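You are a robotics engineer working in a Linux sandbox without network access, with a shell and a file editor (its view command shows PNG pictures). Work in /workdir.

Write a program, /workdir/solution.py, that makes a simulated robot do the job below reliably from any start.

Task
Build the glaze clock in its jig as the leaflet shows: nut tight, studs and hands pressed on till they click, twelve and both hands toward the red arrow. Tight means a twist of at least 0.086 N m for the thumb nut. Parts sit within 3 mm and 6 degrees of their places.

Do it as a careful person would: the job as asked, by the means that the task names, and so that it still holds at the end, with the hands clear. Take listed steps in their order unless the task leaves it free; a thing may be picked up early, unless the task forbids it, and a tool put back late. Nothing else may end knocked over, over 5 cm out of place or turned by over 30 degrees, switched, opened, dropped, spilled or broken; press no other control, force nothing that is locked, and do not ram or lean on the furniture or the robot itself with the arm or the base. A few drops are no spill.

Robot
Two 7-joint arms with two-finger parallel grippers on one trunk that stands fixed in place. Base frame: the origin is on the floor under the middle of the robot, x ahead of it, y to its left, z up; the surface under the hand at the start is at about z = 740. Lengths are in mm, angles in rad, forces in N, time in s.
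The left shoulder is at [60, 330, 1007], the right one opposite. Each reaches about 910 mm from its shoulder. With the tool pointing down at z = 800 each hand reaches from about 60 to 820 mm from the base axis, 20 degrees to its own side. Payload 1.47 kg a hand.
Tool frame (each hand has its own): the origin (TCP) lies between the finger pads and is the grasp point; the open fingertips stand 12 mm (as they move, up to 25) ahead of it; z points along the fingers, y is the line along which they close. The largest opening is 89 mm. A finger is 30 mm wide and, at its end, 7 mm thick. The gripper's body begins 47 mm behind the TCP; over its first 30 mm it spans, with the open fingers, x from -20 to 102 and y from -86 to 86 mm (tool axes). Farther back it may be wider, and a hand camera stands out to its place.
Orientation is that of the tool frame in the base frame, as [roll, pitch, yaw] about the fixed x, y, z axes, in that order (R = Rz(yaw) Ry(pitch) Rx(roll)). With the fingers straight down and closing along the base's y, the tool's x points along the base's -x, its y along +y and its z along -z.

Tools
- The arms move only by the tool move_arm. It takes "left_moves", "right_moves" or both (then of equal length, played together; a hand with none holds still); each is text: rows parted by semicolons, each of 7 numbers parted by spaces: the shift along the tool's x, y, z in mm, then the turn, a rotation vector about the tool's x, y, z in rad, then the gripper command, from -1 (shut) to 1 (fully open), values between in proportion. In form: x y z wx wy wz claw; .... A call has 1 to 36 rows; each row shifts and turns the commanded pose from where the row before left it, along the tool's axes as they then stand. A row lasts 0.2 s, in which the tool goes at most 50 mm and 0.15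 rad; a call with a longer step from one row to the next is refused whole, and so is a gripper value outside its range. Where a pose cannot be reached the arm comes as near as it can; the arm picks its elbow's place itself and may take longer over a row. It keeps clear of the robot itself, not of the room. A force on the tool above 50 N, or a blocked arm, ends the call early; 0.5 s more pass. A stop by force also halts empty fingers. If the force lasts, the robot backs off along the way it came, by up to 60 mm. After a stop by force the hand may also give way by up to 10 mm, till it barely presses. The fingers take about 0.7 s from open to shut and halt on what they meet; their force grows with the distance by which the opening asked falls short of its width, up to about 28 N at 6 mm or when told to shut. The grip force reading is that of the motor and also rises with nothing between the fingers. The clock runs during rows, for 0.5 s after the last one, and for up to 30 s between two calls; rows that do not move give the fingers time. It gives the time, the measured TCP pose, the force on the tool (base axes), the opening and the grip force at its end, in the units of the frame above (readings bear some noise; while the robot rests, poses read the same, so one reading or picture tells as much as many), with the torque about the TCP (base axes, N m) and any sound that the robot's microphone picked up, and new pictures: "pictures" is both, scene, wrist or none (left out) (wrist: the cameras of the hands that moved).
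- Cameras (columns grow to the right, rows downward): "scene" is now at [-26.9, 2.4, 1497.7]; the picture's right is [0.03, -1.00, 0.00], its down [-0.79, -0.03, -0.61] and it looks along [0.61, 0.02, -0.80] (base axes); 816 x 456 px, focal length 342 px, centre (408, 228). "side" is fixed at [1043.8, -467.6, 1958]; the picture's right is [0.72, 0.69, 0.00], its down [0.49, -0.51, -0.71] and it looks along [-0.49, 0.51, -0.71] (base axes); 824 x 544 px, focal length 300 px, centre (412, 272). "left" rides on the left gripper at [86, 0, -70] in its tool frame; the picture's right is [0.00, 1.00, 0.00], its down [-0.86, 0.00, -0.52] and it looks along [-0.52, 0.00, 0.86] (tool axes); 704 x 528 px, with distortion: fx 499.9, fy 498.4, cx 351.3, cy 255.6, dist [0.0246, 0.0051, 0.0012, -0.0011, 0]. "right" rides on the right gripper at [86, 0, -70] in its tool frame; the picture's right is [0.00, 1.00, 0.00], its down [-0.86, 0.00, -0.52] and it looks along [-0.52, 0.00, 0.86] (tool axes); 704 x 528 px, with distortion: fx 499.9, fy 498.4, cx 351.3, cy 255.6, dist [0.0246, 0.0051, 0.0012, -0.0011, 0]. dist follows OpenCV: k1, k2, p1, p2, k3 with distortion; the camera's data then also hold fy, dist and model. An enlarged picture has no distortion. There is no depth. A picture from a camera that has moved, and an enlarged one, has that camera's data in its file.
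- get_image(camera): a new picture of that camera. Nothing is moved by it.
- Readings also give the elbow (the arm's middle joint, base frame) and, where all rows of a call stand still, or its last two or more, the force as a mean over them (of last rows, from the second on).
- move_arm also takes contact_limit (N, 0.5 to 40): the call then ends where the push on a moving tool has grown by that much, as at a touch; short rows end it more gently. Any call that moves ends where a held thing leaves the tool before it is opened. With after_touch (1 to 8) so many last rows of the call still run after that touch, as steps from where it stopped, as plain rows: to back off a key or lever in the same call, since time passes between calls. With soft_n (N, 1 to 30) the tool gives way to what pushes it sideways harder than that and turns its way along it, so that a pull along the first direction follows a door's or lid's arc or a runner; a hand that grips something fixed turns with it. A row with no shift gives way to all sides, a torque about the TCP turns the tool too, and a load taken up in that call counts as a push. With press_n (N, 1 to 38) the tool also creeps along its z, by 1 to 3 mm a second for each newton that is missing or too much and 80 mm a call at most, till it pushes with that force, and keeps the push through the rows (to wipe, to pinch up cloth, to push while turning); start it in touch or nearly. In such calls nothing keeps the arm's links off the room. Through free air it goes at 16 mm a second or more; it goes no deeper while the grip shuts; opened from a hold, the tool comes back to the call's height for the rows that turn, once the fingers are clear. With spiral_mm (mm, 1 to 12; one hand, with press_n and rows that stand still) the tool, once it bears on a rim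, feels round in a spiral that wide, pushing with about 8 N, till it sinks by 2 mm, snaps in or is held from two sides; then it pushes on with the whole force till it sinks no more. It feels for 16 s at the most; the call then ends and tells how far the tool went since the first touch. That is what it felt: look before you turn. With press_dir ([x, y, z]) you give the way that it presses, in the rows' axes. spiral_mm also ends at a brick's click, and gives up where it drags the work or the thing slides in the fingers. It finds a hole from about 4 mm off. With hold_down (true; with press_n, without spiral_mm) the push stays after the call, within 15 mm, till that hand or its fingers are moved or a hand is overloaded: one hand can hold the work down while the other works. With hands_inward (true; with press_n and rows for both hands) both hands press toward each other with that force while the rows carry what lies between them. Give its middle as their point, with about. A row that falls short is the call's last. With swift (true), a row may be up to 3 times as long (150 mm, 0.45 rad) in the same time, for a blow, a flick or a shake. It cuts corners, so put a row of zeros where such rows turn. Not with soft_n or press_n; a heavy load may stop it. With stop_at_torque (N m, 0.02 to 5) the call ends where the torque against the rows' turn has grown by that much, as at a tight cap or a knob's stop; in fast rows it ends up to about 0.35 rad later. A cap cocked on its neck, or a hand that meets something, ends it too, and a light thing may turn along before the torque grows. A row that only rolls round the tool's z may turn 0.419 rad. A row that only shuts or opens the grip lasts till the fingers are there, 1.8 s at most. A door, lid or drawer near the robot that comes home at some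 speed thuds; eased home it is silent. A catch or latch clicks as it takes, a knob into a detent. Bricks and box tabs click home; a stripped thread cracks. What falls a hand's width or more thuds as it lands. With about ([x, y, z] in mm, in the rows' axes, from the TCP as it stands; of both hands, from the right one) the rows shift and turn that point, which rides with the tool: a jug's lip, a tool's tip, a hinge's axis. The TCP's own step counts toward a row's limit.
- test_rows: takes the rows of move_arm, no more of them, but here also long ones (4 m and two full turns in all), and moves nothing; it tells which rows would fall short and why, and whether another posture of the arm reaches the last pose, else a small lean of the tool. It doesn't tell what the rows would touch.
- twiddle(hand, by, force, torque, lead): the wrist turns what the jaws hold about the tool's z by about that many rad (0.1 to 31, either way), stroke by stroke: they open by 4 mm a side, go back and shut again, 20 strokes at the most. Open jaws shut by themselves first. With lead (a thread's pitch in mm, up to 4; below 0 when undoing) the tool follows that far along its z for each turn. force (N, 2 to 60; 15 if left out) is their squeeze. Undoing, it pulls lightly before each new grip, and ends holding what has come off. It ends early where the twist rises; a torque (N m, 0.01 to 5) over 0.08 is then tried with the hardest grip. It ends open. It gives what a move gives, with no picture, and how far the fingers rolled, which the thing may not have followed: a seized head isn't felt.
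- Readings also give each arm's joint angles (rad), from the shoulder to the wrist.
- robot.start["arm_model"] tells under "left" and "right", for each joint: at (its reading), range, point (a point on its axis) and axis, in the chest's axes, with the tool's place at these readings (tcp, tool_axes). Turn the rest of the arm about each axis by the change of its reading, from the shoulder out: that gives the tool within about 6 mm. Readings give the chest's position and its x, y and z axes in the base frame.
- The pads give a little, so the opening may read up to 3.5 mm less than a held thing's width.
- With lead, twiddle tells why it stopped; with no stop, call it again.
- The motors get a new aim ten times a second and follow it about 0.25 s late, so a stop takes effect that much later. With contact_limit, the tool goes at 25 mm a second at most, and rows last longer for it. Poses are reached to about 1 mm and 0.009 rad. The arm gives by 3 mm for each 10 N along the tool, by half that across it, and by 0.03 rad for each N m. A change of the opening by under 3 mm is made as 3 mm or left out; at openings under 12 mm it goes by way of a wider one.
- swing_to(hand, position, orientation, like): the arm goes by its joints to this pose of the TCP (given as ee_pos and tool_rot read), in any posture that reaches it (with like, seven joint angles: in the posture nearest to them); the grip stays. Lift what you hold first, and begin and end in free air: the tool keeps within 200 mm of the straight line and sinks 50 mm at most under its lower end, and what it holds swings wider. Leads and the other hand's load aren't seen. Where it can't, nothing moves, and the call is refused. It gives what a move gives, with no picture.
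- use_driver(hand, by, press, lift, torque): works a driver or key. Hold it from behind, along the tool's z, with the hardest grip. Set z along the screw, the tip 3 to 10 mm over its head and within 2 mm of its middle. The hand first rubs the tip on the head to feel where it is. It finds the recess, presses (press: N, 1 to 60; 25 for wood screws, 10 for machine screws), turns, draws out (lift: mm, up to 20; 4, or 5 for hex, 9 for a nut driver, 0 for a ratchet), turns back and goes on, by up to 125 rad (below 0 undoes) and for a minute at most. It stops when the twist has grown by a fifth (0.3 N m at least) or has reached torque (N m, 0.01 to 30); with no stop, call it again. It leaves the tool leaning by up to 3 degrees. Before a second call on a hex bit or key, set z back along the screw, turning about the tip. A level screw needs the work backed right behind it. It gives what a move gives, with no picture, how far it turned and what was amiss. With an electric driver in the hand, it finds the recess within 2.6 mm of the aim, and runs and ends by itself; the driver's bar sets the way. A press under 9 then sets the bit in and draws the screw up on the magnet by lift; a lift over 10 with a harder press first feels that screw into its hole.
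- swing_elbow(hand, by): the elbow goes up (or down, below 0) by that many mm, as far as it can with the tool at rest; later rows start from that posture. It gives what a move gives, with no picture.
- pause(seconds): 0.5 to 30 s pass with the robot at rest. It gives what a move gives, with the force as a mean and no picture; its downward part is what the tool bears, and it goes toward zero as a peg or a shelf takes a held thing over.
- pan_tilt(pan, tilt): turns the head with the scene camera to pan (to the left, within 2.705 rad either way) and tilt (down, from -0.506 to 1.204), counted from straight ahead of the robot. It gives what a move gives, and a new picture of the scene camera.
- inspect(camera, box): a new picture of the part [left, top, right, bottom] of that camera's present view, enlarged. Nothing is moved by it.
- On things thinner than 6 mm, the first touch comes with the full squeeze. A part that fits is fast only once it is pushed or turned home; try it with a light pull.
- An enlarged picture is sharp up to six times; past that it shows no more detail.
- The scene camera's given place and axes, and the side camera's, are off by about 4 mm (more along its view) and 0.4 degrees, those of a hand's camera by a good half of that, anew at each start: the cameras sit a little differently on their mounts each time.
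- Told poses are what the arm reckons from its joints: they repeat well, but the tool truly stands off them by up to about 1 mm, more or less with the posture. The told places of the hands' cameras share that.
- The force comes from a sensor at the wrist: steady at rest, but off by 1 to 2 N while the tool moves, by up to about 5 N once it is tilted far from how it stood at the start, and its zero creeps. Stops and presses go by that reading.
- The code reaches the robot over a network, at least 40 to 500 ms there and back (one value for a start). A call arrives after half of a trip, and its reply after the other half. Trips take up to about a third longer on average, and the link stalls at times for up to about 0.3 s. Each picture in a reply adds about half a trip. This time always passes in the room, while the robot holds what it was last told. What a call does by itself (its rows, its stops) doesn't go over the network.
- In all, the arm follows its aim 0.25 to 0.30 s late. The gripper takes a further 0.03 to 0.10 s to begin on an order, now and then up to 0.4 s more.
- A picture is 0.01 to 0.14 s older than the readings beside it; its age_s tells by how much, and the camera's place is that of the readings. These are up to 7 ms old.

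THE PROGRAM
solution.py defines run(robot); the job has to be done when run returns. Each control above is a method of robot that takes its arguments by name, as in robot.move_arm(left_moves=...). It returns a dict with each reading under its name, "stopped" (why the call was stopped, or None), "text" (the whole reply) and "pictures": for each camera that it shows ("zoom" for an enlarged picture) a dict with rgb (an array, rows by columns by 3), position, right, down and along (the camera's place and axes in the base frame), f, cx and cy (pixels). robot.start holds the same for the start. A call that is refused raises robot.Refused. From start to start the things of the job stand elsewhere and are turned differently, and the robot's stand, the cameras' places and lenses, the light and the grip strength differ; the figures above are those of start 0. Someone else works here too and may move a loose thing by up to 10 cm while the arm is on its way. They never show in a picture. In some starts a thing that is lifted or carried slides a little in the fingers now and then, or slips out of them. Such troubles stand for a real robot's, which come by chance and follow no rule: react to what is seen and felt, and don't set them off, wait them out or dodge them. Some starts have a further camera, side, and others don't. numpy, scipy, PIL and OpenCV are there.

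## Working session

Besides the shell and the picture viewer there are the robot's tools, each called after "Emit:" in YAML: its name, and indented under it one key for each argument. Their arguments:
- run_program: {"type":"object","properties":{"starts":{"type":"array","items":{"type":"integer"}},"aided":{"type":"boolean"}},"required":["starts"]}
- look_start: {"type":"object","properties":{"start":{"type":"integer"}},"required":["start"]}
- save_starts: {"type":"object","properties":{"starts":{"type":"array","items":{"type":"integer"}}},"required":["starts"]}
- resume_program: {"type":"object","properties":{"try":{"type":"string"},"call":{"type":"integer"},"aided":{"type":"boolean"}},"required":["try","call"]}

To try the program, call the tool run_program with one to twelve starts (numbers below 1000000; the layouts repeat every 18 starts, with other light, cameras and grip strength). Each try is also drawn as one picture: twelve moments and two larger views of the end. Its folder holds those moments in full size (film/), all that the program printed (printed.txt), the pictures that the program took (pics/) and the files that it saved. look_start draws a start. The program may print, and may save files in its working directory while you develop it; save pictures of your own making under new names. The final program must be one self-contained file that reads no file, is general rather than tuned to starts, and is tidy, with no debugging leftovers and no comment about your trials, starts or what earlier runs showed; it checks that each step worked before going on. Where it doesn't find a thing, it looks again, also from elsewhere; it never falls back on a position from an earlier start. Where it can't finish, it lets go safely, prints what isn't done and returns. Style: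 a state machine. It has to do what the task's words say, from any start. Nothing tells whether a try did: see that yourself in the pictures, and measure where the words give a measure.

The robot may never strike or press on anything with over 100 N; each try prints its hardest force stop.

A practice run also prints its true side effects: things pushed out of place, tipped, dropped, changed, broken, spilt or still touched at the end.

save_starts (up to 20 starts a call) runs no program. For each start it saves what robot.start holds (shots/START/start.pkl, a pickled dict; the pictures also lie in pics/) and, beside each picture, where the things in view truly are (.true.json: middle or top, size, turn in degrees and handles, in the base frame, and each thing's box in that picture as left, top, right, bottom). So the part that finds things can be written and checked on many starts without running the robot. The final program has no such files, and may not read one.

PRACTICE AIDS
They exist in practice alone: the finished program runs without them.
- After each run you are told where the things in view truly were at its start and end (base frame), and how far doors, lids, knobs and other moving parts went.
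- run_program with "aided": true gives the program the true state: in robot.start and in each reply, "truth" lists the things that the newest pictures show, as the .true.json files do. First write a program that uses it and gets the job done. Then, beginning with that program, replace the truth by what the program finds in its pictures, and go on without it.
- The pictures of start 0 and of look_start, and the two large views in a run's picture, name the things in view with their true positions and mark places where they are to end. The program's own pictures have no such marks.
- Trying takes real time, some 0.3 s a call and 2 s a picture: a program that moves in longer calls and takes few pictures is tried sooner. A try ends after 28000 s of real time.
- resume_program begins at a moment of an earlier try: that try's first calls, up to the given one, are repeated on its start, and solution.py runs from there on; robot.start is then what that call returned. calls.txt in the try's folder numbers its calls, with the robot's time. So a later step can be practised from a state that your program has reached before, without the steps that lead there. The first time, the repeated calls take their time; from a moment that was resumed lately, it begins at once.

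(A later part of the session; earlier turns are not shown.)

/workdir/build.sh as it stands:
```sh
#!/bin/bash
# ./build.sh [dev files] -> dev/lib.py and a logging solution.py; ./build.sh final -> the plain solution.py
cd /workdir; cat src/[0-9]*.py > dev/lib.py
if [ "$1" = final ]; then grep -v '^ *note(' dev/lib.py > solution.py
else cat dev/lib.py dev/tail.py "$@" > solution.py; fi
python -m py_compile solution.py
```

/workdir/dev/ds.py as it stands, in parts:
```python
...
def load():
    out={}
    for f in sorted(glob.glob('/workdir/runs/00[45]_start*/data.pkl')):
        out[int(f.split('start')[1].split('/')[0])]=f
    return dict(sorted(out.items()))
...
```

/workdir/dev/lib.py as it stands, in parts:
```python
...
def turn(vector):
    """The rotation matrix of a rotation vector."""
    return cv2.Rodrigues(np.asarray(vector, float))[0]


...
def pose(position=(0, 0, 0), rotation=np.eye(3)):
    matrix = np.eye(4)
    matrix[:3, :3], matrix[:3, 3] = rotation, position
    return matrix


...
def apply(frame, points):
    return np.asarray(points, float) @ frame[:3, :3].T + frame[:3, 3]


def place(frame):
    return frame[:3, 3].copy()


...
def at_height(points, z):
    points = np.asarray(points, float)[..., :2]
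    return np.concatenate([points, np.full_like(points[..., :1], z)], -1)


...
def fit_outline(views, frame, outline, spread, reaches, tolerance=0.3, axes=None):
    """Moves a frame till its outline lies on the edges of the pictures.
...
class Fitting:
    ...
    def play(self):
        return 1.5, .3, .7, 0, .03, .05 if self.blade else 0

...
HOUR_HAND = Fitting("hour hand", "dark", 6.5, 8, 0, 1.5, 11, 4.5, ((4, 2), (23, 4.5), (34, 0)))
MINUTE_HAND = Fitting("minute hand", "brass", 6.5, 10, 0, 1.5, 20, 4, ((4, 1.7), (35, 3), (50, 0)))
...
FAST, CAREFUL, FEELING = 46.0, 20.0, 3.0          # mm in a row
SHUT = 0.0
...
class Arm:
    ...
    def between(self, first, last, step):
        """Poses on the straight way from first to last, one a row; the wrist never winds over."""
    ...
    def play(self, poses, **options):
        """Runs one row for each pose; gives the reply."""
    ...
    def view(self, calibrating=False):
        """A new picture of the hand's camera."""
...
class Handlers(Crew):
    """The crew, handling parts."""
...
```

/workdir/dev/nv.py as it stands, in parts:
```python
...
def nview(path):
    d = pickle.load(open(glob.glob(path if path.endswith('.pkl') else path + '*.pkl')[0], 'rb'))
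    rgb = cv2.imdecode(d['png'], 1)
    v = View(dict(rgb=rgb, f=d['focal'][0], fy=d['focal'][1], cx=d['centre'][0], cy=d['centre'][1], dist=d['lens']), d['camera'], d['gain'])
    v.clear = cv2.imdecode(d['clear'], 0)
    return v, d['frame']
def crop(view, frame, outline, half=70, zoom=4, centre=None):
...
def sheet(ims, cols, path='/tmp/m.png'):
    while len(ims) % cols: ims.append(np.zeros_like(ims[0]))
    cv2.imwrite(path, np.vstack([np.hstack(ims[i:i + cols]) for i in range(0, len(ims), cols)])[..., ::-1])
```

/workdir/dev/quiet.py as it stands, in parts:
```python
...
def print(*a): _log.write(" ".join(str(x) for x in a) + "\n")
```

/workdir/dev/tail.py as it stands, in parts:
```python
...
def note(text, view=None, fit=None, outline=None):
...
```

```bash
cd /workdir && cat src/40_parts.py; cat dev/nv.py
```

```text
# --------------------------------------------------------------------------
# The things of the job: their shapes, and how to find them in pictures
# --------------------------------------------------------------------------

TABLE_Z = 740.0
HERE = np.eye(4)


@dataclass
class Sighting:
    """Where a picture shows a part, and how surely, from 0 to 1."""
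    frame: np.ndarray = None
    merit: float = 0.0


def surest(sightings):
    return max(sightings, key=lambda sighting: sighting.merit)


@dataclass(eq=False)
class Board:
    """A wooden board on the table, with its frame in the middle of its top."""
    name: str
    half_x: float
    half_y: float
    thickness: float
    marks: tuple = ()         # more of its template
    standing: tuple = ()      # (x, y, half width, height) of what stands on it

    def template(self):
        return [("wood", grid(self.half_x - 5, self.half_y - 5, 36), 1.0),
                ("table", border(self.half_x + 13, self.half_y + 7, 25), 0.7), *self.marks]

    def outline(self, eye):
        top = Solid(HERE, self.half_x - 0.3, self.half_y - 0.3, 4, -1, -0.5)
        return hull_outline(eye, top.hull(), 8)

    def solids(self, frame):
        return [Solid(frame, self.half_x, self.half_y, 4, -self.thickness, 0)] + [
            Solid(frame @ pose((x, y, 0)), half, half, 6, 0, height)
            for x, y, half, height in self.standing]

    def find(self, plan, yaws, allowed=True):
        frame, score = plan.match(self.template(), yaws, 4, allowed)
        frame = pose(plan.views[0].slide(place(frame), TABLE_Z + self.thickness), frame[:3, :3])
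        fit = fit_outline(plan.views, frame, self.outline, [8, 8, 0, 0, 0, .12], [10, 6, 3, 2], 1.0)
        return fit.frame if score > 0.6 else None


POCKET_DEPTH = 15.0
POST_X, POST_YS, POST_HEIGHT = -20, (69, 23, -23, -69), 8.0
JIG = Board("jig", 110, 75, 12, (("red", [(93, -5), (93, 5), (97, 0)], 0.4),),
            ((0, 0, 38, POCKET_DEPTH), *[(x, y, 7, 16) for x in (-50, 50) for y in (-50, 50)]))
RACK = Board("rack", 41, 111, 12)
TRAY = Board("tray", 40, 94, 10, (("dark", [(-5, -23), (5, -23), (-5, -69), (10, -69)], 0.2),),
             tuple((POST_X, y, 6, POST_HEIGHT + 4) for y in POST_YS))
BOARDS = (JIG, RACK, TRAY)


CASE_HALF, CASE_HEIGHT = 28.0, 16.0
BUSH_RADIUS, BUSH_TOP = 4.0, 33.0
PIPE_RADIUS, PIPE_TOP = 2.65, 42.0
PIN_RADIUS, PIN_TOP = 1.5, 50.0


class Movement:
    """Its frame lies under its shaft, with x toward the hanger."""
    name = "movement"
    caught = 4.0          # it stops lower than this over its seat once it has found its way in
    askew = 0.5           # how far it may tip in the fingers and still be set there
    play = (2, 2, 1.5, .03, .03, .08)         # how it may shift and turn in the fingers
    proof = (0.6, 0.04)   # the share and the gain in closeness with which a fit shows a slip
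    template = [("case", grid(23, 23, 12), 1.0), ("case", border(36, 36, 12), -0.8)]
    case = Solid(HERE, CASE_HALF, CASE_HALF, 6, 0.5, CASE_HEIGHT - 0.5).hull()
    hanger = np.array(list(product((CASE_HALF, 45), (-10.2, 10.2), (3.6, 5.4))))
    stages = ((BUSH_RADIUS, CASE_HEIGHT, BUSH_TOP - 1), (PIPE_RADIUS, BUSH_TOP + 1, PIPE_TOP - 1),
              (PIN_RADIUS, PIPE_TOP + 1, PIN_TOP - 1))
    lettering = np.array([(x, y, CASE_HEIGHT) for x in (-19.5, -18, -16.5) for y in range(-18, 19)])

    def body(self, eye):
        """The case, and the straight sides of the bush, the pipe and the pin."""
        shaft = joined([hull_outline(eye, turned_points([(radius, low), (radius, high)]), 1.2)
                        for radius, low, high in self.stages])
        return joined([hull_outline(eye, self.case, 3), chosen(shaft, np.abs(shaft[1][:, 2]) > 0.9)])

    def outline(self, eye):
        """The body, and as much of the hanger as the case does not hide."""
        hanger = joined([hull_outline(eye, self.hanger, 2), circle((38, 0, 4.5), 4, 10)])
        at_top = hanger[0] + (eye - hanger[0]) * (CASE_HEIGHT - 4.5) / max(eye[2] - 4.5, CASE_HEIGHT)
        return joined([self.body(eye),
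                       chosen(hanger, np.minimum(hanger[0][:, 0], at_top[:, 0]) > CASE_HALF + 2)])

    def solids(self, frame):
        return [Solid(frame, CASE_HALF, CASE_HALF, 6, 0, CASE_HEIGHT),
                Solid(frame @ pose(37 * X), 9, 10, 0, 0, CASE_HEIGHT),
                cylinder(frame, BUSH_RADIUS, 0, PIN_TOP)]

    def spot(self, views, low, high, floor, allowed):
        plan = Plan(views, low, high, floor + CASE_HEIGHT - 3, 2.0)
        top, score = plan.match(self.template, all_yaws(6)[:15], 2.0, allowed(plan))
        return pose(at_height(place(top), floor), top[:3, :3]) if score > 0.5 else None

    def fit_resting(self, view, frame):
        """It lies level or, failing that, high up or askew on other things."""
        level = fit_outline([view], frame, self.body, [4, 4, .5, 0, 0, .1], [5, 3, 2, 1, 0.5])
        if level.share > 0.65:
            return level
        spread, top = [4, 4, 8, .12, .12, .1], apply(frame, CASE_HEIGHT * Z)
        fits = []
        for up, lean in product((0, 13, 26, 39), (np.zeros(3), *ring(0.2, 6), *ring(0.42, 10))):
            rotation = turn(lean) @ frame[:3, :3]
            guess = pose(view.slide(top, top[2] + up) - CASE_HEIGHT * rotation[:, 2], rotation)
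            fits.append(fit_outline([view], guess, self.body, spread, [6, 4, 2.5, 1.5], 0.8))
        askew = best_fit(fit_outline([view], fit.frame, self.body, spread, [2, 1, 0.5])
                         for fit in sorted(fits, key=lambda fit: -fit.share)[:5])
        return askew if askew.share > level.share + 0.12 else level

    def measure(self, view, frame):
        """The lettering on the case lies opposite the hanger."""
        def brightness(frame):
            shade = view.colours(apply(frame, self.lettering)).min(1).reshape(3, -1).max(0)
            return np.sort(shade)[:-10].mean()

        fit = self.fit_resting(view, frame)
        turns = [fit.frame @ flat_pose((0, 0, 0), yaw) for yaw in all_yaws(90)]
        return Sighting(max(turns, key=brightness), fit.share)


DIAL_THICKNESS = 6.4
RIM_INSIDE, RIM_OUTSIDE, RIM_TOP = 78.0, 86.0, 13.6
HOLE_CIRCLE, RING_RADIUS = 61.0, 12.5
HOLES = np.array([HOLE_CIRCLE * toward(-hour * math.tau / 12) for hour in range(12)])


class Face:
    """Its frame lies in the middle of its dial, with x toward the twelve."""
    name = "face"
    caught, askew, proof = 5.0, 0.6, (0.6, 0.04)
    play = (2, 2, 6, .08, .08, .03)
    template = [(colour, ring(9, 4, hole), 1.0) for colour, hole in zip(HOURS, HOLES)]
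    rings = joined([circle(hole, RING_RADIUS, 20) for hole in HOLES])

    def outline(self, eye):
        """The coloured rings, as far as the rim does not hide them."""
        at_rim = self.rings[0] + (eye - self.rings[0]) * RIM_TOP / max(eye[2], RIM_TOP + 1)
        return chosen(self.rings, np.hypot(at_rim[:, 0], at_rim[:, 1]) < RIM_INSIDE - 1.5)

    def solids(self, frame):
        return [cylinder(frame, RIM_OUTSIDE, -DIAL_THICKNESS, 0),
                cylinder(frame, RIM_OUTSIDE, 0, RIM_TOP, RIM_INSIDE)]

    def spot(self, views, low, high, floor, allowed):
        plan = Plan(views, low, high, floor + DIAL_THICKNESS, 2.5)
        frame, score = plan.match(self.template, all_yaws(5), 2.5, allowed(plan))
        return frame if score > 0.35 else None

    @staticmethod
    def poses_from_blots(view, layers):
        """The poses over the table that any three blots of the rings' colours allow."""
        blots = []
        for hour, layer in enumerate(layers):
            _, _, stats, middles = cv2.connectedComponentsWithStats(np.uint8(layer > 0.5))
            areas = stats[1:, cv2.CC_STAT_AREA]
            blots += [(hour, 2 * middles[1 + blot] + 1) for blot in np.argsort(-areas)[:2]
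                      if areas[blot] > 60 and HOURS[hour] != "white"]
        for three in combinations(blots, 3):
            hours, middles = map(list, zip(*three))
            if len(set(hours)) == 3:
                yield from (frame for frame in view.poses_from(HOLES[hours], middles)
                            if frame[2, 2] > 0.5 and -25 < frame[2, 3] - TABLE_Z < 130)

    def fit_anyhow(self, view, guesses=()):
        """Finds it in a near picture by its colours, wherever it is and however it is tilted."""
        pixels = np.stack(np.meshgrid(*[np.arange(1.0, size, 2) for size in view.size]), -1)
        tones, shown = Tones(view.balanced(pixels)), view.shows(pixels)
        layers = [np.float32(hour_layer(tones, colour) * shown) for colour in HOURS]
        frames = [*guesses, *self.poses_from_blots(view, layers)]
        if not frames:
            return best_fit([])
        marks = view.project([apply(frame, HOLES[:, None] + ring(9, 6)) for frame in frames])
        merit = sum((view.sample(marks[:, hour] / 2, layer) * view.shows(marks[:, hour])).sum(1)
                    for hour, layer in enumerate(layers))
        fits = [fit_outline([view], frames[best], self.outline, [5, 5, 12, .1, .1, .1],
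                            [5, 4, 3, 2, 1, 0.5]) for best in np.argsort(-merit)[:6]]
        return best_fit(fit for fit in fits if fit.seen > 55)

    def see(self, view):
        """If it lies nearly flat on the table, it is taken to lie quite so."""
        fit = self.fit_anyhow(view)
        if fit.share and abs(fit.frame[2, 3] - TABLE_Z - DIAL_THICKNESS) < 3 and fit.frame[2, 2] > 0.9995:
            flat = flat_pose(view.slide(place(fit.frame), TABLE_Z + DIAL_THICKNESS), yaw_of(fit.frame))
            fit = fit_outline([view], flat, self.outline, [4, 4, .5, 0, 0, .1], [2, 1, 0.5])
        return Sighting(fit.frame, fit.share)


MOVEMENT, FACE = Movement(), Face()
SHAFT_STAGES = ((BUSH_RADIUS, 0, 10.0), (PIPE_RADIUS, 11, 19.3), (PIN_RADIUS, 20, 27.3))


def shaft_outline(eye, lowest):
    """The shaft, from that height over the dial on."""
    parts = []
    for stage, (radius, low, high) in enumerate(SHAFT_STAGES):
        low = max(low, lowest)
        if high > low + 3:
            outline = hull_outline(eye, turned_points([(radius, low), (radius, high)]), 0.6)
            keep = outline[0][:, 2] > low + 0.5
            for radius, low, high in SHAFT_STAGES[stage + 1:]:
                keep &= ~behind(outline[0], eye, radius + 0.6, low - 1, high)
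            parts.append(chosen(outline, keep))
    return joined(parts)


def fit_shaft(view, frame, lowest):
    return fit_outline([view], frame, lambda eye: shaft_outline(eye, lowest), [1, 1, 0, 0, 0, 0],
                       [2, 1, 0.5, 0.3])


STUD_RADIUS, STUD_TOP = 8.0, 15.0
PEG_RADIUS, PEG_LENGTH = 3.4, 5.6
HEAD_POINTS = turned_points([(8, 0), (7.8, 10.5), (7.4, 12), (6.2, 13.6), (4.4, 14.5), (2, 15)])
PEG_POINTS = turned_points([(2.3, -PEG_LENGTH), (PEG_RADIUS, -3.8), (PEG_RADIUS, 0)], 16)
STUD_POINTS = np.concatenate([HEAD_POINTS, PEG_POINTS])
STUD_MIDDLE = 6.8 * Z
LYING = math.radians(91.5)
PEG_DOWN = np.diag([1.0, -1.0, -1.0])         # a stud's axes in a tool that points to its peg


def head_outline(eye):
    return hull_outline(eye, HEAD_POINTS, 1.0)


def resting_stud(view, middle, yaw, tilt, floor):
    """A stud that touches the floor, with the middle of its head in line of sight with a point."""
    rotation = turn(yaw * Z) @ turn(tilt * Y)
    lowest = ((STUD_POINTS - STUD_MIDDLE) @ rotation[2]).min()
    return pose(view.slide(middle, floor - lowest) - rotation @ STUD_MIDDLE, rotation)


class StudPatch:
    """The pixels round a stud, to judge how well a pose of it explains them."""

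    def __init__(self, view, middle, colour):
        self.view = view
        self.step = view.scale(middle) / 2
        self.first = view.project(middle) - 36 * self.step
        span = np.arange(73) * self.step
        pixels = self.first + np.stack(np.meshgrid(span, span), -1)
        tones, shown = Tones(view.balanced(pixels)), view.shows(pixels)
        head, table = hour_layer(tones, colour), tones.bare_table()
        self.head = (head - 0.25 - 0.5 * table) * shown
        grey = tones.chance("grey", BACKGROUND + tuple(c for c in HOURS if c != "white"))
        self.peg = self.head if colour == "white" else 2 * (grey - 0.35) * shown

    def region(self, frame, points):
        cells = (self.view.project(apply(frame, points)) - self.first) / self.step
        hull = cv2.convexHull(np.rint(16 * cells).astype(np.int32))
        return cv2.fillConvexPoly(np.zeros(self.head.shape, np.uint8), hull, 1, shift=4) > 0

    def score(self, frame):
        head, peg = self.region(frame, HEAD_POINTS), self.region(frame, PEG_POINTS)
        if apply(inverse(frame), place(self.view.camera))[2] < 0:
            head &= ~peg
        else:
            peg &= ~head
        return (self.head[head].sum() + self.peg[peg].sum()) / 700


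class Stud:
    """Its frame lies in its shoulder, with z from the peg to the dome."""
    caught, askew, proof = 4.0, 0.13, (0.85, 0.19)
    play = (2, .3, 1, 0, .04, 0)

    def __init__(self, hour):
        self.colour, self.hole = HOURS[hour], HOLES[hour]
        self.name = self.colour + " stud"

    def outline(self, eye):
        head, peg = head_outline(eye), hull_outline(eye, PEG_POINTS, 0.7)
        peg = chosen(peg, (peg[0][:, 2] < -0.4) & ~behind(peg[0], eye, STUD_RADIUS + 0.4, 0, 12))
        hidden = behind(head[0], eye, PEG_RADIUS + 0.7, -PEG_LENGTH, 0.4)
        return joined([chosen(head, ~hidden), peg])

    def solids(self, frame):
        return [cylinder(frame, STUD_RADIUS, 0, STUD_TOP - 1),
                cylinder(frame, PEG_RADIUS, -PEG_LENGTH, 0)]

    def fit_seated(self, view, seat):
        return fit_outline([view], seat, head_outline, [.3, .3, 3, 0, 0, 0], [3, 2, 1, 0.5])

    def fit(self, view, middle, floor):
        """Its pose where it rests about there, and a score for that; lying is the likeliest."""
        patch = StudPatch(view, middle, self.colour)
        results = []
        for tilt, step, tries in ((LYING, 15, 4), (0.8, 30, 1), (2.0, 20, 2), (2.6, 30, 2),
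                                  (3.1, 360, 1)):
            lying = tilt == LYING
            spread = [0, 2, 2, .3, 0, 0] if lying else [2, 2, 2, .3, .2, 0]
            guesses = [resting_stud(view, middle, yaw, tilt, floor) for yaw in all_yaws(step)]
            for frame in sorted(guesses, key=patch.score, reverse=True)[:tries]:
                for reaches in ([2.5, 2, 1.5], [1.2, 0.8, 0.5]):
                    fit = fit_outline([view], frame, self.outline, spread, reaches)
                    axis = fit.frame[:3, 2]
                    frame = resting_stud(view, apply(fit.frame, STUD_MIDDLE), heading(axis),
                                         LYING if lying else angle_between(axis, Z), floor)
                results.append((frame, patch.score(frame) + 0.6 * fit.share + 0.07 * lying))
        return max(results, key=lambda result: result[1])


STUDS = tuple(Stud(hour) for hour in range(12))


def spot_studs(plan, studs, allowed, possible):
    """Gives each of these studs the spot that suits its colour best, and no spot to two.

    allowed marks the cells that may show a stud, possible those where its middle may lie.
    """
    scores = [plan.spots(hour_layer(plan.tones, stud.colour) * plan.seen * allowed, 7, 11, 15)
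              * possible for stud in studs]
    peaks = [peak for score in scores for peak in plan.peaks(score, 4, 14)]
    spots = []
    for point, _ in sorted(peaks, key=lambda peak: -peak[1]):
        if all(flat_distance(point, spot) > 11 for spot in spots):
            spots.append(point)
    near = np.ones((5, 5), np.uint8)
    merit = np.array([cv2.dilate(score, near)[plan.index(spots)] for score in scores])
    rows, columns = linear_sum_assignment(-np.log(np.maximum(merit, 0.25)))
    return [(studs[row], spots[column], merit[row, column]) for row, column in zip(rows, columns)]


BLADE_HEIGHT = 2.5


@dataclass(eq=False)
class Fitting:
    """A part that goes onto the shaft; its frame lies under its hub, with x along a blade."""
    name: str
    paint: str
    radius: float
    height: float
    hole: float           # radius of the hole in its top
    tips: float           # height of the fingertips over its underside when it is held
    seat: float           # height of its place over the dial
    caught: float         # it stops lower than this over its place once the shaft is in its hole
    blade: tuple = ()     # (distance from the hub's middle, half width)
    askew, proof = 0.3, (0.75, 0.13)

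    def outline(self, eye):
        hub = hull_outline(eye, turned_points([(self.radius, 0), (self.radius, self.height)]), 1.2)
        if self.hole:
            return joined([hub, circle(self.height * Z, self.hole, 14)])
        if not self.blade:
            return hub
        blade = hull_outline(eye, np.array([(x, side * half, BLADE_HEIGHT) for x, half in self.blade
                                            for side in (-1, 1)]), 1.5)
        return joined([chosen(hub, (hub[0][:, 0] < 0) | (np.abs(hub[0][:, 1]) > 3)),
                       chosen(blade, (blade[0][:, 0] > self.radius + 2)
                              & ~behind(blade[0], eye, self.radius + 1, 0, self.height))])

    def solids(self, frame):
        solids = [cylinder(frame, self.radius, 0, self.height)]
        if self.blade:
            half = self.blade[-1][0] / 2
            solids.append(Solid(frame @ pose(half * X), half, 4, 4, 1, BLADE_HEIGHT + 0.5))
        return solids

    @property
    def play(self):
        return 1.5, .3, .7, 0, .03, .05 if self.blade else 0

    @property
    def template(self):
        parts = [(self.paint, ring(0.72 * self.radius, 8), 1.0),
                 (self.paint, ring(self.radius + 4, 12), -0.8)]
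        if self.blade:
            along = np.linspace(14, self.blade[-1][0] - 8, 5)
            parts += [("dark", [(x, 0) for x in along], 1.0),
                      ("dark", [(x, y) for x in along for y in (-9, 9)], -0.8)]
        return parts

    def spot(self, views, low, high, floor, allowed):
        plan = Plan(views, low, high, floor + self.height / 2, 1.5)
        top, score = plan.match(self.template, all_yaws(6 if self.blade else 360), 1.2, allowed(plan))
        return pose(at_height(place(top), floor), top[:3, :3]) if score > 0.45 else None

    def measure(self, view, frame):
        fit = fit_outline([view], frame, self.outline, [3, 3, 0, 0, 0, .1 if self.blade else 0],
                          [4, 2, 1, 0.5])
        return Sighting(fit.frame, fit.share)

    def fit_seated(self, view, seat):
        """It may sit on its seat, or be caught higher up the shaft."""
        fits = [fit_outline([view], lifted(seat, up), self.outline,
                            [.3, .3, 3, 0, 0, .1 if self.blade else 0], [3, 2, 1, 0.5])
                for up in (0, 5, 10)]
        return fits[0] if fits[0].share > 0.55 else best_fit(fits)


WASHER = Fitting("washer", "brass", 12, 2, 0, -2.2, 0, 5.5)
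NUT = Fitting("nut", "brass", 9.6, 8, 4.2, 1.5, 2, 7.3)
HOUR_HAND = Fitting("hour hand", "dark", 6.5, 8, 0, 1.5, 11, 4.5, ((4, 2), (23, 4.5), (34, 0)))
MINUTE_HAND = Fitting("minute hand", "brass", 6.5, 10, 0, 1.5, 20, 4, ((4, 1.7), (35, 3), (50, 0)))
HANDS = (HOUR_HAND, MINUTE_HAND)
FITTINGS = (WASHER, NUT, *HANDS)

LEAFLET_ORDER = (MOVEMENT, FACE, WASHER, NUT, *STUDS, *HANDS)


"""Loads the views saved by note()."""
import sys, glob, pickle; sys.path.insert(0, '/workdir/dev')
import lib; from lib import *
lib.note = lambda *a, **k: None
def nview(path):
    d = pickle.load(open(glob.glob(path if path.endswith('.pkl') else path + '*.pkl')[0], 'rb'))
    rgb = cv2.imdecode(d['png'], 1)
    v = View(dict(rgb=rgb, f=d['focal'][0], fy=d['focal'][1], cx=d['centre'][0], cy=d['centre'][1], dist=d['lens']), d['camera'], d['gain'])
    v.clear = cv2.imdecode(d['clear'], 0)
    return v, d['frame']
def crop(view, frame, outline, half=70, zoom=4, centre=None):
    c = view.project(place(frame) if centre is None else centre); x0, y0 = (c - half).astype(int)
    M = np.float32([[zoom, 0, -x0 * zoom + (zoom - 1) / 2], [0, zoom, -y0 * zoom + (zoom - 1) / 2]])
    im = cv2.warpAffine(view.rgb, M, (2 * half * zoom, 2 * half * zoom), flags=cv2.INTER_CUBIC)
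    if outline is not None:
        pts = outline(apply(inverse(frame), place(view.camera)))[0]
        px = view.project(apply(frame, pts))
        for p, ok in zip((px - (x0, y0)) * zoom, view.shows(px)):
            cv2.circle(im, (int(p[0]), int(p[1])), 1, (255, 0, 255) if ok else (0, 255, 255), -1)
    return im
def sheet(ims, cols, path='/tmp/m.png'):
    while len(ims) % cols: ims.append(np.zeros_like(ims[0]))
    cv2.imwrite(path, np.vstack([np.hstack(ims[i:i + cols]) for i in range(0, len(ims), cols)])[..., ::-1])
```

```bash
cd /workdir && cat > /tmp/a.py <<'E'
import sys; sys.path.insert(0,'/workdir/dev')
from nv import *
R='/workdir/runs/022_start85/'
ims=[]
for n,o in (('n099',HOUR_HAND),('n101',MINUTE_HAND),('n102',MINUTE_HAND),('n103',MINUTE_HAND)):
    v,f=nview(R+n); ims.append(crop(v,f,o.outline,half=110,zoom=2))
v,f=nview(R+'n104'); ims.append(cv2.resize(v.rgb[:,88:616],(440,440)))
v,f=nview(R+'n105'); ims.append(crop(v,f,MINUTE_HAND.outline,half=110,zoom=2))
sheet(ims,3)
E
python /tmp/a.py
```

```text
(no output)
```

View /tmp/m.png

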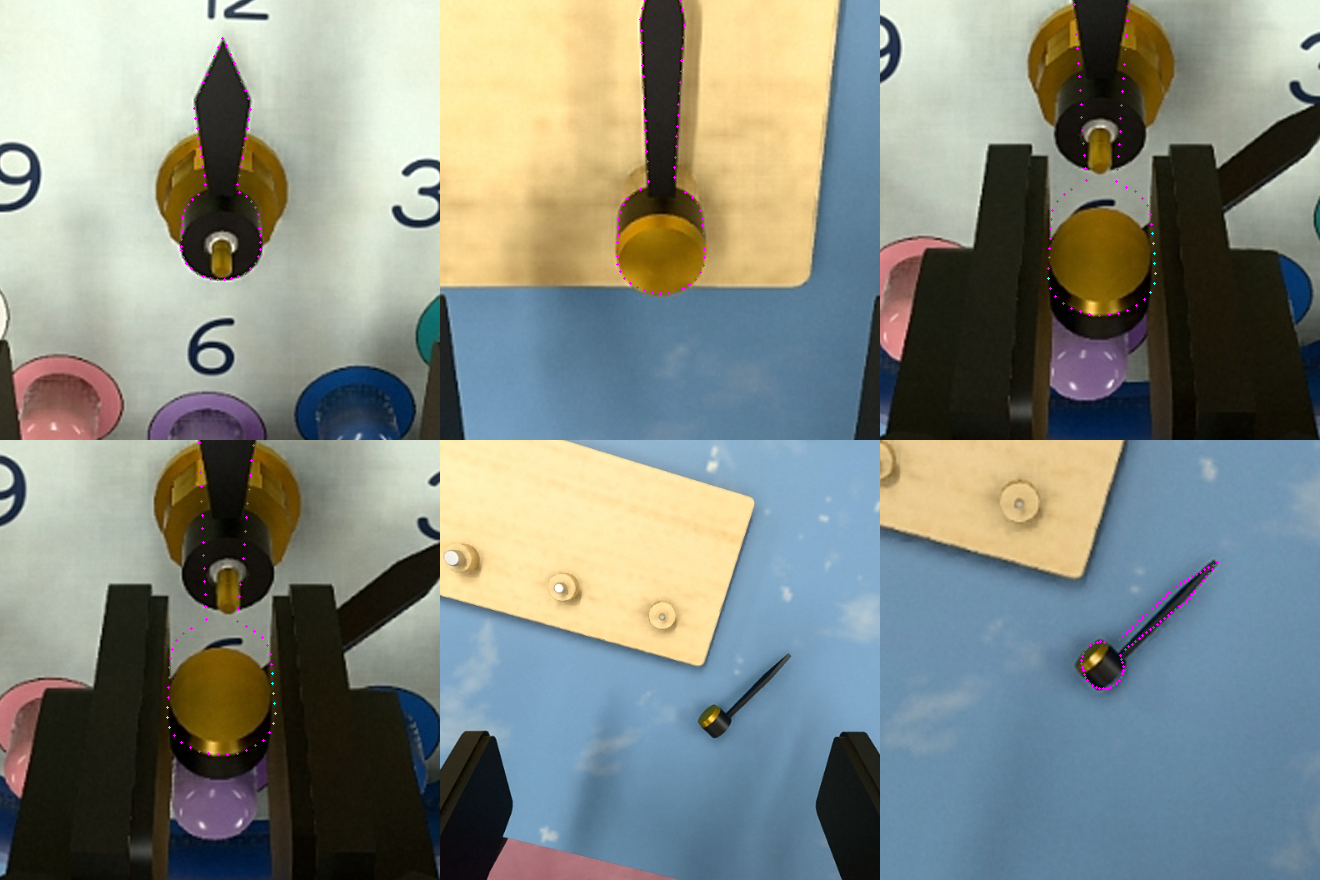

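```bash
cd /workdir && grep -n "held change" runs/022_start85/log.txt | cut -c1-100; grep -h -B1 "== SET_ON minute hand" runs/022_start*/log.txt | grep -o "w[0-9.]* " | tr '\n' ' '; echo; grep -h -A3 "held_minute_hand" runs/022_start*/log.txt runs/019_start*/log.txt| grep "held change" | cut -c1-80; grep -n -E "^ *[0-9]+.*12(2[0-9]|3[0-9])\." runs/022_start85/calls.txt | cut -c1-200 | head -20; cat dev/tail.py
```

```text
92:      held change [-0.25 -0.83  0.77] [ 0.001 -0.001  0.006]
143:      held change [-0.6  -0.51  3.19] [ 0.03   0.006 -0.004]
177:      held change [-0.05  0.05 -0.1 ] [ 0.    -0.002  0.   ]
211:      held change [ 1.41 -0.52 -0.64] [ 0.    -0.011 -0.   ]
269:      held change [-0.21 -0.57  0.66] [-0.    -0.017 -0.   ]
344:      held change [ 0.98 -0.55  0.52] [-0.    -0.027 -0.   ]
397:      held change [ 0.18 -0.25  0.1 ] [-0.    -0.014 -0.   ]
459:      held change [-0.18 -0.23  0.86] [-0.    -0.029 -0.   ]
513:      held change [ 0.64 -0.48 -0.06] [-0.     0.009  0.   ]
570:      held change [ 0.09 -0.43  0.44] [0.    0.009 0.   ]
623:      held change [ 0.06 -0.59  1.38] [ 0.    -0.005 -0.   ]
693:      held change [-0.64 -0.03  0.76] [-0.    -0.005  0.   ]
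771:      held change [-0.12 -0.23  0.87] [0.    0.019 0.   ]
845:      held change [-0.61 -0.18  2.24] [-0.    -0.022  0.   ]
919:      held change [ 0.44 -0.8   0.54] [-0.     0.007 -0.   ]
995:      held change [ 1.02 -0.4  -0.09] [-0.     0.008  0.   ]
1031:      held change [-1.05 -0.26 -0.41] [ 0.    -0.025  0.006]
1072:      held change [ 0.31 -0.27  0.18] [ 0.    -0.002 -0.008]
1079:      held change [0.99 0.24 0.22] [0.    0.001 0.01 ]
w13.7  w13.6  w13.5  w13.7  w13.7  w13.4  w13.7  w13.7  w13.6  w13.5  w13.5  w13.5  w13.6  
      held change [ 0.29  0.63 -0.36] [ 0.    -0.001  0.009]
      held change [ 0.61  0.01 -0.26] [-0.     0.004  0.001]
      held change [ 0.26 -0.04 -0.87] [ 0.    -0.001  0.001]
      held change [-1.2   0.31 -0.23] [ 0.    -0.003 -0.012]
      held change [ 0.72  0.02 -0.35] [ 0.     0.004 -0.01 ]
      held change [ 2.21 -1.04 -1.43] [-0.001  0.068  0.008]
      held change [-0.5   0.39 -0.67] [ 0.    -0.007 -0.012]
      held change [ 0.15  0.29 -0.38] [ 0.    -0.005 -0.007]
      held change [ 0.3  -0.07 -0.34] [-0.     0.01  -0.012]
      held change [ 0.41 -0.35  0.14] [0.    0.024 0.004]
      held change [ 0.31 -0.27  0.18] [ 0.    -0.002 -0.008]
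      held change [0.99 0.24 0.22] [0.    0.001 0.01 ]
      held change [-0.16  0.48 -0.64] [ 0.     0.003 -0.006]
      held change [ 0.4   0.44 -0.61] [ 0.    -0.004 -0.02 ]
      held change [-0.2  -0.96 -0.93] [ 0.    -0.001 -0.01 ]
      held change [ 0.74  0.51 -0.18] [-0.     0.021 -0.007]
      held change [ 0.32  0.42 -0.13] [-0.     0.011 -0.01 ]
      held change [ 0.11  0.49 -0.67] [-0.     0.    -0.017]
      held change [ 2.23 -0.34 -3.2 ] [-0.     0.034  0.007]
      held change [ 0.42 -0.01 -0.04] [ 0.    -0.009  0.003]
      held change [-0.37 -0.04  0.26] [0.    0.009 0.006]
      held change [ 0.13 -0.32 -0.38] [-0.     0.003 -0.011]
651:651 1220.2 s move_arm
652:652 1220.3 s get_image
653:653 1221.5 s move_arm
654:654 1222.3 s move_arm
655:655 1224.4 s move_arm
656:656 1225.5 s move_arm
657:657 1229.9 s move_arm
658:658 1230.0 s get_image
659:659 1231.8 s move_arm
660:660 1233.3 s move_arm
661:661 1233.4 s get_image
662:662 1235.3 s move_arm
663:663 1239.4 s move_arm


# ---- development only ----
import traceback, pickle, time as _time
_log = open("log.txt", "w", buffering=1)
_count = [0]
def note(text, view=None, fit=None, outline=None):
    if view is not None:
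        frame = fit.frame if isinstance(fit, Fit) else fit
        views = view
        im = view.rgb.copy()
        if frame is not None and outline is not None:
            pts = outline(apply(inverse(frame), place(view.camera)))[0]
            px = view.project(apply(frame, pts))
            for p, ok in zip(px, view.shows(px)):
                cv2.circle(im, (int(p[0]), int(p[1])), 0, (255, 0, 255) if ok else (0, 255, 255), -1)
        _count[0] += 1
        name = "n%03d_%s" % (_count[0], text.replace(" ", "_")[:30])
        cv2.imwrite(name + ".jpg", im[..., ::-1], [cv2.IMWRITE_JPEG_QUALITY, 92])
        with open(name + ".pkl", "wb") as f:
            pickle.dump(dict(png=cv2.imencode(".jpg", view.rgb, [cv2.IMWRITE_JPEG_QUALITY, 98, cv2.IMWRITE_JPEG_SAMPLING_FACTOR, cv2.IMWRITE_JPEG_SAMPLING_FACTOR_444])[1], clear=cv2.imencode(".png", view.clear)[1], camera=view.camera, gain=view.gain, focal=view.focal, centre=view.centre, lens=view.lens, frame=frame), f)
        text = name + (" share %.2f/%d" % (fit.share, fit.seen) if isinstance(fit, Fit) else "") + (" at %s" % np.round(place(frame), 1) if frame is not None else "")
    _log.write(text + "\n")
_call = Arm.call
_READ = ("time_s", "left_", "right_", "chest", "head pan", "left joints", "right joints", "stops so far")
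def _logged(self, control, **a):
    r = _call(self, control, **a)
    if control not in ("get_image", "inspect"):
        s = self.side
        extra = " | ".join(l for l in r["text"].split("\n") if l and not l.startswith(_READ))
        opts = {k: v for k, v in a.items() if not k.endswith("_moves") and k not in ("hand", "position", "orientation", "like", "press_dir")}
        n = a[s + "_moves"].count(";") + 1 if s + "_moves" in a else ""
        _log.write(f"   {r['time_s']:.1f} {s[0]} {control[:4]}{n} {opts or ''} p{r[s + '_ee_pos']} w{r[s + '_width']} F{r[s + '_ft_force']} q{[round(r[s + '_joint angles'][i], 1) for i in (2, 4, 5)]} e{self.elbow_aside:.0f} {extra}\n")
    return r
Arm.call = _logged
_run = run
def run(robot):
    try:
        _run(robot)
    except Exception:
        note(traceback.format_exc()); print("crashed")
```

```bash
cd /workdir && ls dev; sed -n 1,12p dev/x_nut.py; cat > /tmp/a.py <<'E'
import sys; sys.path.insert(0,'/workdir/dev')
from nv import *
R='/workdir/runs/022_start85/'
v,f=nview(R+'n102')
t=time=None
fits=[]
top=apply(f,5*Z)
for sw in np.arange(-1.5,1.6,0.2):
  for sp in np.arange(-1.6,1.7,0.15):
    for dz in (-4,0,4):
     for dx in (-4,0,4):
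      Rm=f[:3,:3]@turn(sw*Y)@turn(sp*Z)
      g=pose(top+(dx,0,dz)-5*Rm[:,2],Rm)
      ft=fit_outline([v],g,MINUTE_HAND.outline,[3,1,3,.02,.2,.2],[4,2,1,.5])
      fits.append((ft.closeness*min(ft.seen,50),sw,sp,ft))
fits.sort(key=lambda x:-x[0])
for c,sw,sp,ft in fits[:5]: print(round(c,2),round(sw,2),round(sp,2),ft.share,ft.seen,np.round(apply(ft.frame,5*Z)-top,1),np.round(ft.frame[:3,2],2),np.round(ft.frame[:3,0],2))
sheet([v.rgb[:500,100:600].copy(),crop(v,fits[0][3].frame,MINUTE_HAND.outline,half=125,zoom=2)],2)
E
time python /tmp/a.py
```

```text
base.py
cal.py
cal2.py
colstat.py
ds.py
ed.py
ex1.py
ex2.py
ex3.py
ex4.py
fing.py
inj_a.py
inj_b.py
inject.py
kin.py
lib.py
mont.py
names.py
nv.py
quiet.py
solution_012.py
solution_016.py
solution_022.py
sum.py
t_dbg.py
t_prof.py
t_stud.py
t_surv.py
tail.py
x_nudge.py
x_nut.py
x_torque.py
x_washer.py

_next = Job.next_part
def _next_with_check(self):
    state = _next(self)
    if self.part is HOUR_HAND and not getattr(self, "checked", False):
        self.checked = True
        p = self.placed[NUT]; arm = p.arm
        tool = pose(place(p.stance), p.stance[:3, :3])
        self.crew.travel(arm, lifted(tool, 35), 2 * NUT.radius + 10)
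        arm.feel_to(tool)
        arm.grip(SHUT)
        key = arm.side + "_wrist_torque"
30.82 1.1 -0.85 0.8333333333333334 54 [ 0.4 -0.   4.6] [ 0.92 -0.08  0.38] [ 0.18 -0.77 -0.62]
30.58 1.1 -0.85 0.8679245283018868 53 [-0.1 -0.   4.3] [ 0.92 -0.08  0.38] [ 0.19 -0.77 -0.61]
30.51 1.1 -1.0 0.8333333333333334 54 [ 0.  -0.   4.4] [ 0.92 -0.08  0.39] [ 0.19 -0.77 -0.61]
30.09 0.9 -0.85 0.8181818181818182 55 [-0.5 -0.4  4.4] [ 0.86 -0.18  0.48] [ 0.18 -0.76 -0.62]
29.42 1.1 -0.85 0.8571428571428571 56 [-1.4  0.   3.1] [ 0.92 -0.05  0.4 ] [ 0.21 -0.77 -0.6 ]
real	0m20.667s
user	0m19.246s
sys	0m0.116s
```

View /tmp/m.png

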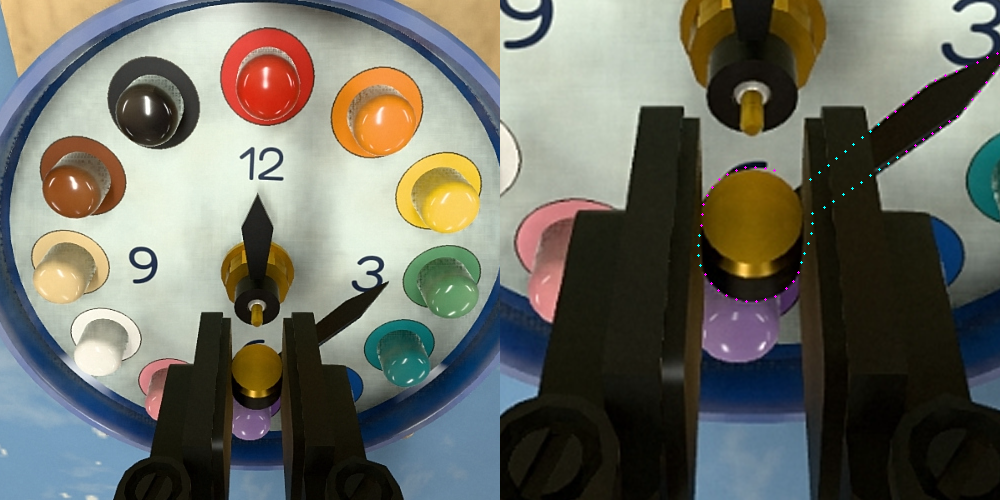

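```bash
cd /workdir && cat > dev/x_swing.py <<'E'

def run(robot):
    crew = Handlers(robot); arm = crew.arms[1]; arm.opening = SHUT
    a = arm.aim
    goal = pose((567.0, 100.3, 841.4), a[:3, :3])
    up = pose(at_height(place(a), 822), a[:3, :3])
    poses = arm.between(a, up, CAREFUL) + arm.between(up, goal, CAREFUL)
    note("start", arm.view())
    for i in range(0, len(poses), 2):
        arm.play(poses[i:i + 2]); note("step", arm.view())
E
./build.sh dev/x_swing.py
```

```text
(no output)
```

Emit:
resume_program:
  try: "022_start85"
  call: 656

```text
start 85: the program crashed; ended at 1225 s after 0 calls; force stops 0; side effects: clock minute is still touched; picture: runs/023_start85/film.png
truly, at the start (base frame, mm): clock movement middle [416.0, 33.0, 765.0], turned -95.0 degrees; clock face middle [509.0, 330.0, 750.0], turned -6.0 degrees; brass washer middle [475.0, -76.0, 759.0], turned -90.0 degrees; thumb nut middle [475.0, -122.0, 762.0], turned -90.0 degrees; hour stud middle [685.0, -134.0, 748.0], turned 156.0 degrees; hour stud middle [415.0, -58.0, 748.0], turned -157.0 degrees; hour stud middle [496.0, -305.0, 748.0], turned 55.0 degrees; hour stud middle [407.0, 85.0, 748.0], turned 121.0 degrees; hour stud middle [529.0, -351.0, 748.0], turned -167.0 degrees; hour stud middle [617.0, -321.0, 748.0], turned -23.0 degrees; hour stud middle [476.0, 3.0, 748.0], turned -116.0 degrees; hour stud middle [578.0, -356.0, 748.0], turned 95.0 degrees; hour stud middle [684.0, 104.0, 750.0], turned 125.0 degrees; hour stud middle [402.0, -69.0, 748.0], turned -164.0 degrees; hour stud middle [387.0, -41.0, 750.0], turned -9.0 degrees; hour stud middle [686.0, 2.0, 748.0], turned 79.0 degrees
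truly, at the end (base frame, mm): clock movement middle [575.0, 100.0, 777.0], turned -90.0 degrees; clock face middle [566.0, 100.0, 778.0], turned -92.0 degrees; brass washer middle [566.0, 100.0, 775.0], turned -82.0 degrees; thumb nut middle [566.0, 100.0, 780.0], turned -92.0 degrees; hour stud middle [627.0, 98.0, 779.0], turned 83.0 degrees; hour stud middle [618.0, 68.0, 779.0], turned 141.0 degrees; hour stud middle [533.0, 49.0, 779.0], turned 155.0 degrees; hour stud middle [512.0, 72.0, 779.0], turned 105.0 degrees; hour stud middle [505.0, 103.0, 779.0], turned 149.0 degrees; hour stud middle [514.0, 133.0, 779.0], turned 69.0 degrees; hour stud middle [538.0, 154.0, 779.0], turned 92.0 degrees; hour stud middle [620.0, 129.0, 779.0], turned 113.0 degrees; minute hand middle [497.0, -214.0, 764.0], turned -91.0 degrees; fittings board middle [495.0, -145.0, 751.0], turned -90.0 degrees; stud board middle [615.0, -145.0, 746.0], turned -90.0 degrees; leaflet middle [825.0, -130.0, 873.0], turned 90.0 degrees
Traceback (most recent call last):
  File "solution.py", line 2696, in run
    crew = Handlers(robot); arm = crew.arms[1]; arm.opening = SHUT
  File "solution.py", line 1606, in __init__
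    self.arms = [Arm(robot, readings, side) for side in ("left", "right")]
                 ~~~^^^^^^^^^^^^^^^^^^^^^^^
  File "solution.py", line 1380, in __init__
    self.told_mount = inverse(self.tool) @ told_camera(robot.start["pictures"][side])
                                                       ~~~~~~~~~~~~~~~~~~~~~~~^^^^^^
KeyError: 'left'
```

```bash
cd /workdir && ls runs | tail -4 && cat > dev/x_swing.py <<'E'

def run(robot):
    start = dict(robot.start); start["pictures"] = {}
    for side in ("left", "right"):
        start["pictures"][side] = robot.get_image(camera=side)["pictures"][side]
    note(str(sorted(start)))
    robot.start = start
    crew = Handlers(robot); arm = crew.arms[1]; arm.opening = SHUT
    a = arm.aim
    goal = pose((567.0, 100.3, 841.4), a[:3, :3])
    up = pose(at_height(place(a), 822), a[:3, :3])
    poses = arm.between(a, up, CAREFUL) + arm.between(up, goal, CAREFUL)
    note("start", arm.view())
    for i in range(0, len(poses), 2):
        arm.play(poses[i:i + 2]); note("step", arm.view())
E
./build.sh dev/x_swing.py; ls runs/023_start85; ls shots/0; python -c "
import pickle; d=pickle.load(open('shots/0/start.pkl','rb')); print(sorted(d))"
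```

```text
022_start84
022_start85
022_start86
023_start85
calls.txt
film
film.png
log.txt
printed.txt
solution.py
pics
start.pkl
['arm_model', 'chest axes', 'chest position', 'head pan, tilt', 'left_ee_pos', 'left_elbow', 'left_ft_force', 'left_grip_force', 'left_joint angles', 'left_tool_rot', 'left_width', 'left_wrist_torque', 'pictures', 'right_ee_pos', 'right_elbow', 'right_ft_force', 'right_grip_force', 'right_joint angles', 'right_tool_rot', 'right_width', 'right_wrist_torque', 'stopped', 'text', 'time_s']
```

Emit:
resume_program:
  try: "022_start85"
  call: 656

```text
start 85: the program ran to its end; ended at 1238 s after 23 calls; force stops 0; side effects: clock minute is still touched; picture: runs/024_start85/film.png
truly, at the start (base frame, mm): clock movement middle [416.0, 33.0, 765.0], turned -95.0 degrees; clock face middle [509.0, 330.0, 750.0], turned -6.0 degrees; brass washer middle [475.0, -76.0, 759.0], turned -90.0 degrees; thumb nut middle [475.0, -122.0, 762.0], turned -90.0 degrees; hour stud middle [685.0, -134.0, 748.0], turned 156.0 degrees; hour stud middle [415.0, -58.0, 748.0], turned -157.0 degrees; hour stud middle [496.0, -305.0, 748.0], turned 55.0 degrees; hour stud middle [407.0, 85.0, 748.0], turned 121.0 degrees; hour stud middle [529.0, -351.0, 748.0], turned -167.0 degrees; hour stud middle [617.0, -321.0, 748.0], turned -23.0 degrees; hour stud middle [476.0, 3.0, 748.0], turned -116.0 degrees; hour stud middle [578.0, -356.0, 748.0], turned 95.0 degrees; hour stud middle [684.0, 104.0, 750.0], turned 125.0 degrees; hour stud middle [402.0, -69.0, 748.0], turned -164.0 degrees; hour stud middle [387.0, -41.0, 750.0], turned -9.0 degrees; hour stud middle [686.0, 2.0, 748.0], turned 79.0 degrees
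truly, at the end (base frame, mm): clock movement middle [575.0, 100.0, 777.0], turned -90.0 degrees; clock face middle [566.0, 100.0, 778.0], turned -92.0 degrees; brass washer middle [566.0, 100.0, 775.0], turned -82.0 degrees; thumb nut middle [566.0, 100.0, 780.0], turned -92.0 degrees; hour stud middle [627.0, 98.0, 779.0], turned 83.0 degrees; hour stud middle [618.0, 68.0, 779.0], turned 141.0 degrees; hour stud middle [594.0, 46.0, 779.0], turned 20.0 degrees; hour stud middle [564.0, 40.0, 779.0], turned 7.0 degrees; hour stud middle [533.0, 49.0, 779.0], turned 155.0 degrees; hour stud middle [512.0, 72.0, 779.0], turned 105.0 degrees; hour stud middle [505.0, 103.0, 779.0], turned 149.0 degrees; hour stud middle [514.0, 133.0, 779.0], turned 69.0 degrees; hour stud middle [538.0, 154.0, 779.0], turned 92.0 degrees; hour stud middle [568.0, 161.0, 779.0], turned -12.0 degrees; hour stud middle [599.0, 152.0, 779.0], turned 5.0 degrees; hour stud middle [620.0, 129.0, 779.0], turned 113.0 degrees
```

```bash
cd /workdir && cut -c1-130 runs/024_start85/log.txt | grep -v "^n0"; cat > /tmp/a.py <<'E'
import cv2, glob, numpy as np
fs=sorted(glob.glob('/workdir/runs/024_start85/n*.jpg'))
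ims=[cv2.imread(f)[140:460,190:510] for f in fs]
while len(ims)%4: ims.append(np.zeros_like(ims[0]))
cv2.imwrite('/tmp/m.png',np.vstack([np.hstack(ims[i:i+4]) for i in range(0,len(ims),4)]))
E
python /tmp/a.py
```

```text
['arm_model', 'chest axes', 'chest position', 'head pan, tilt', 'left_ee_pos', 'left_elbow', 'left_ft_force', 'left_grip_force', '
   1227.0 r move2  p[474.7, -213.5, 822.2] w13.5 F[0.0, -0.7, -0.8] q[-0.0, -0.0, 0.7] e0 
   1228.2 r move2  p[486.1, -176.4, 824.6] w13.5 F[0.0, -0.4, -0.4] q[0.0, -0.0, 0.7] e1 
   1229.4 r move2  p[496.5, -139.6, 826.5] w13.5 F[0.2, -0.5, -0.6] q[0.1, -0.0, 0.7] e3 
   1230.6 r move2  p[507.4, -102.7, 829.7] w13.5 F[0.3, -0.8, -0.5] q[0.1, -0.0, 0.8] e5 
   1231.8 r move2  p[518.4, -66.2, 831.9] w13.5 F[-0.1, -0.9, -0.8] q[0.1, -0.0, 0.8] e8 
   1233.3 r move2  p[530.1, -29.1, 834.5] w13.5 F[0.2, -0.6, -0.5] q[0.1, -0.1, 0.9] e9 
   1234.5 r move2  p[540.8, 7.8, 836.5] w13.5 F[0.4, -0.5, -0.9] q[0.1, -0.1, 0.9] e12 
   1235.7 r move2  p[551.7, 44.3, 839.5] w13.5 F[0.3, -0.3, -0.6] q[0.1, -0.1, 1.0] e12 
   1237.0 r move2  p[563.3, 80.5, 842.3] w13.5 F[-0.3, -0.2, -0.2] q[0.1, -0.1, 1.1] e11 
   1238.1 r move1  p[567.5, 98.8, 843.5] w13.5 F[-0.2, -1.0, -0.4] q[0.1, -0.1, 1.1] e11 
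```

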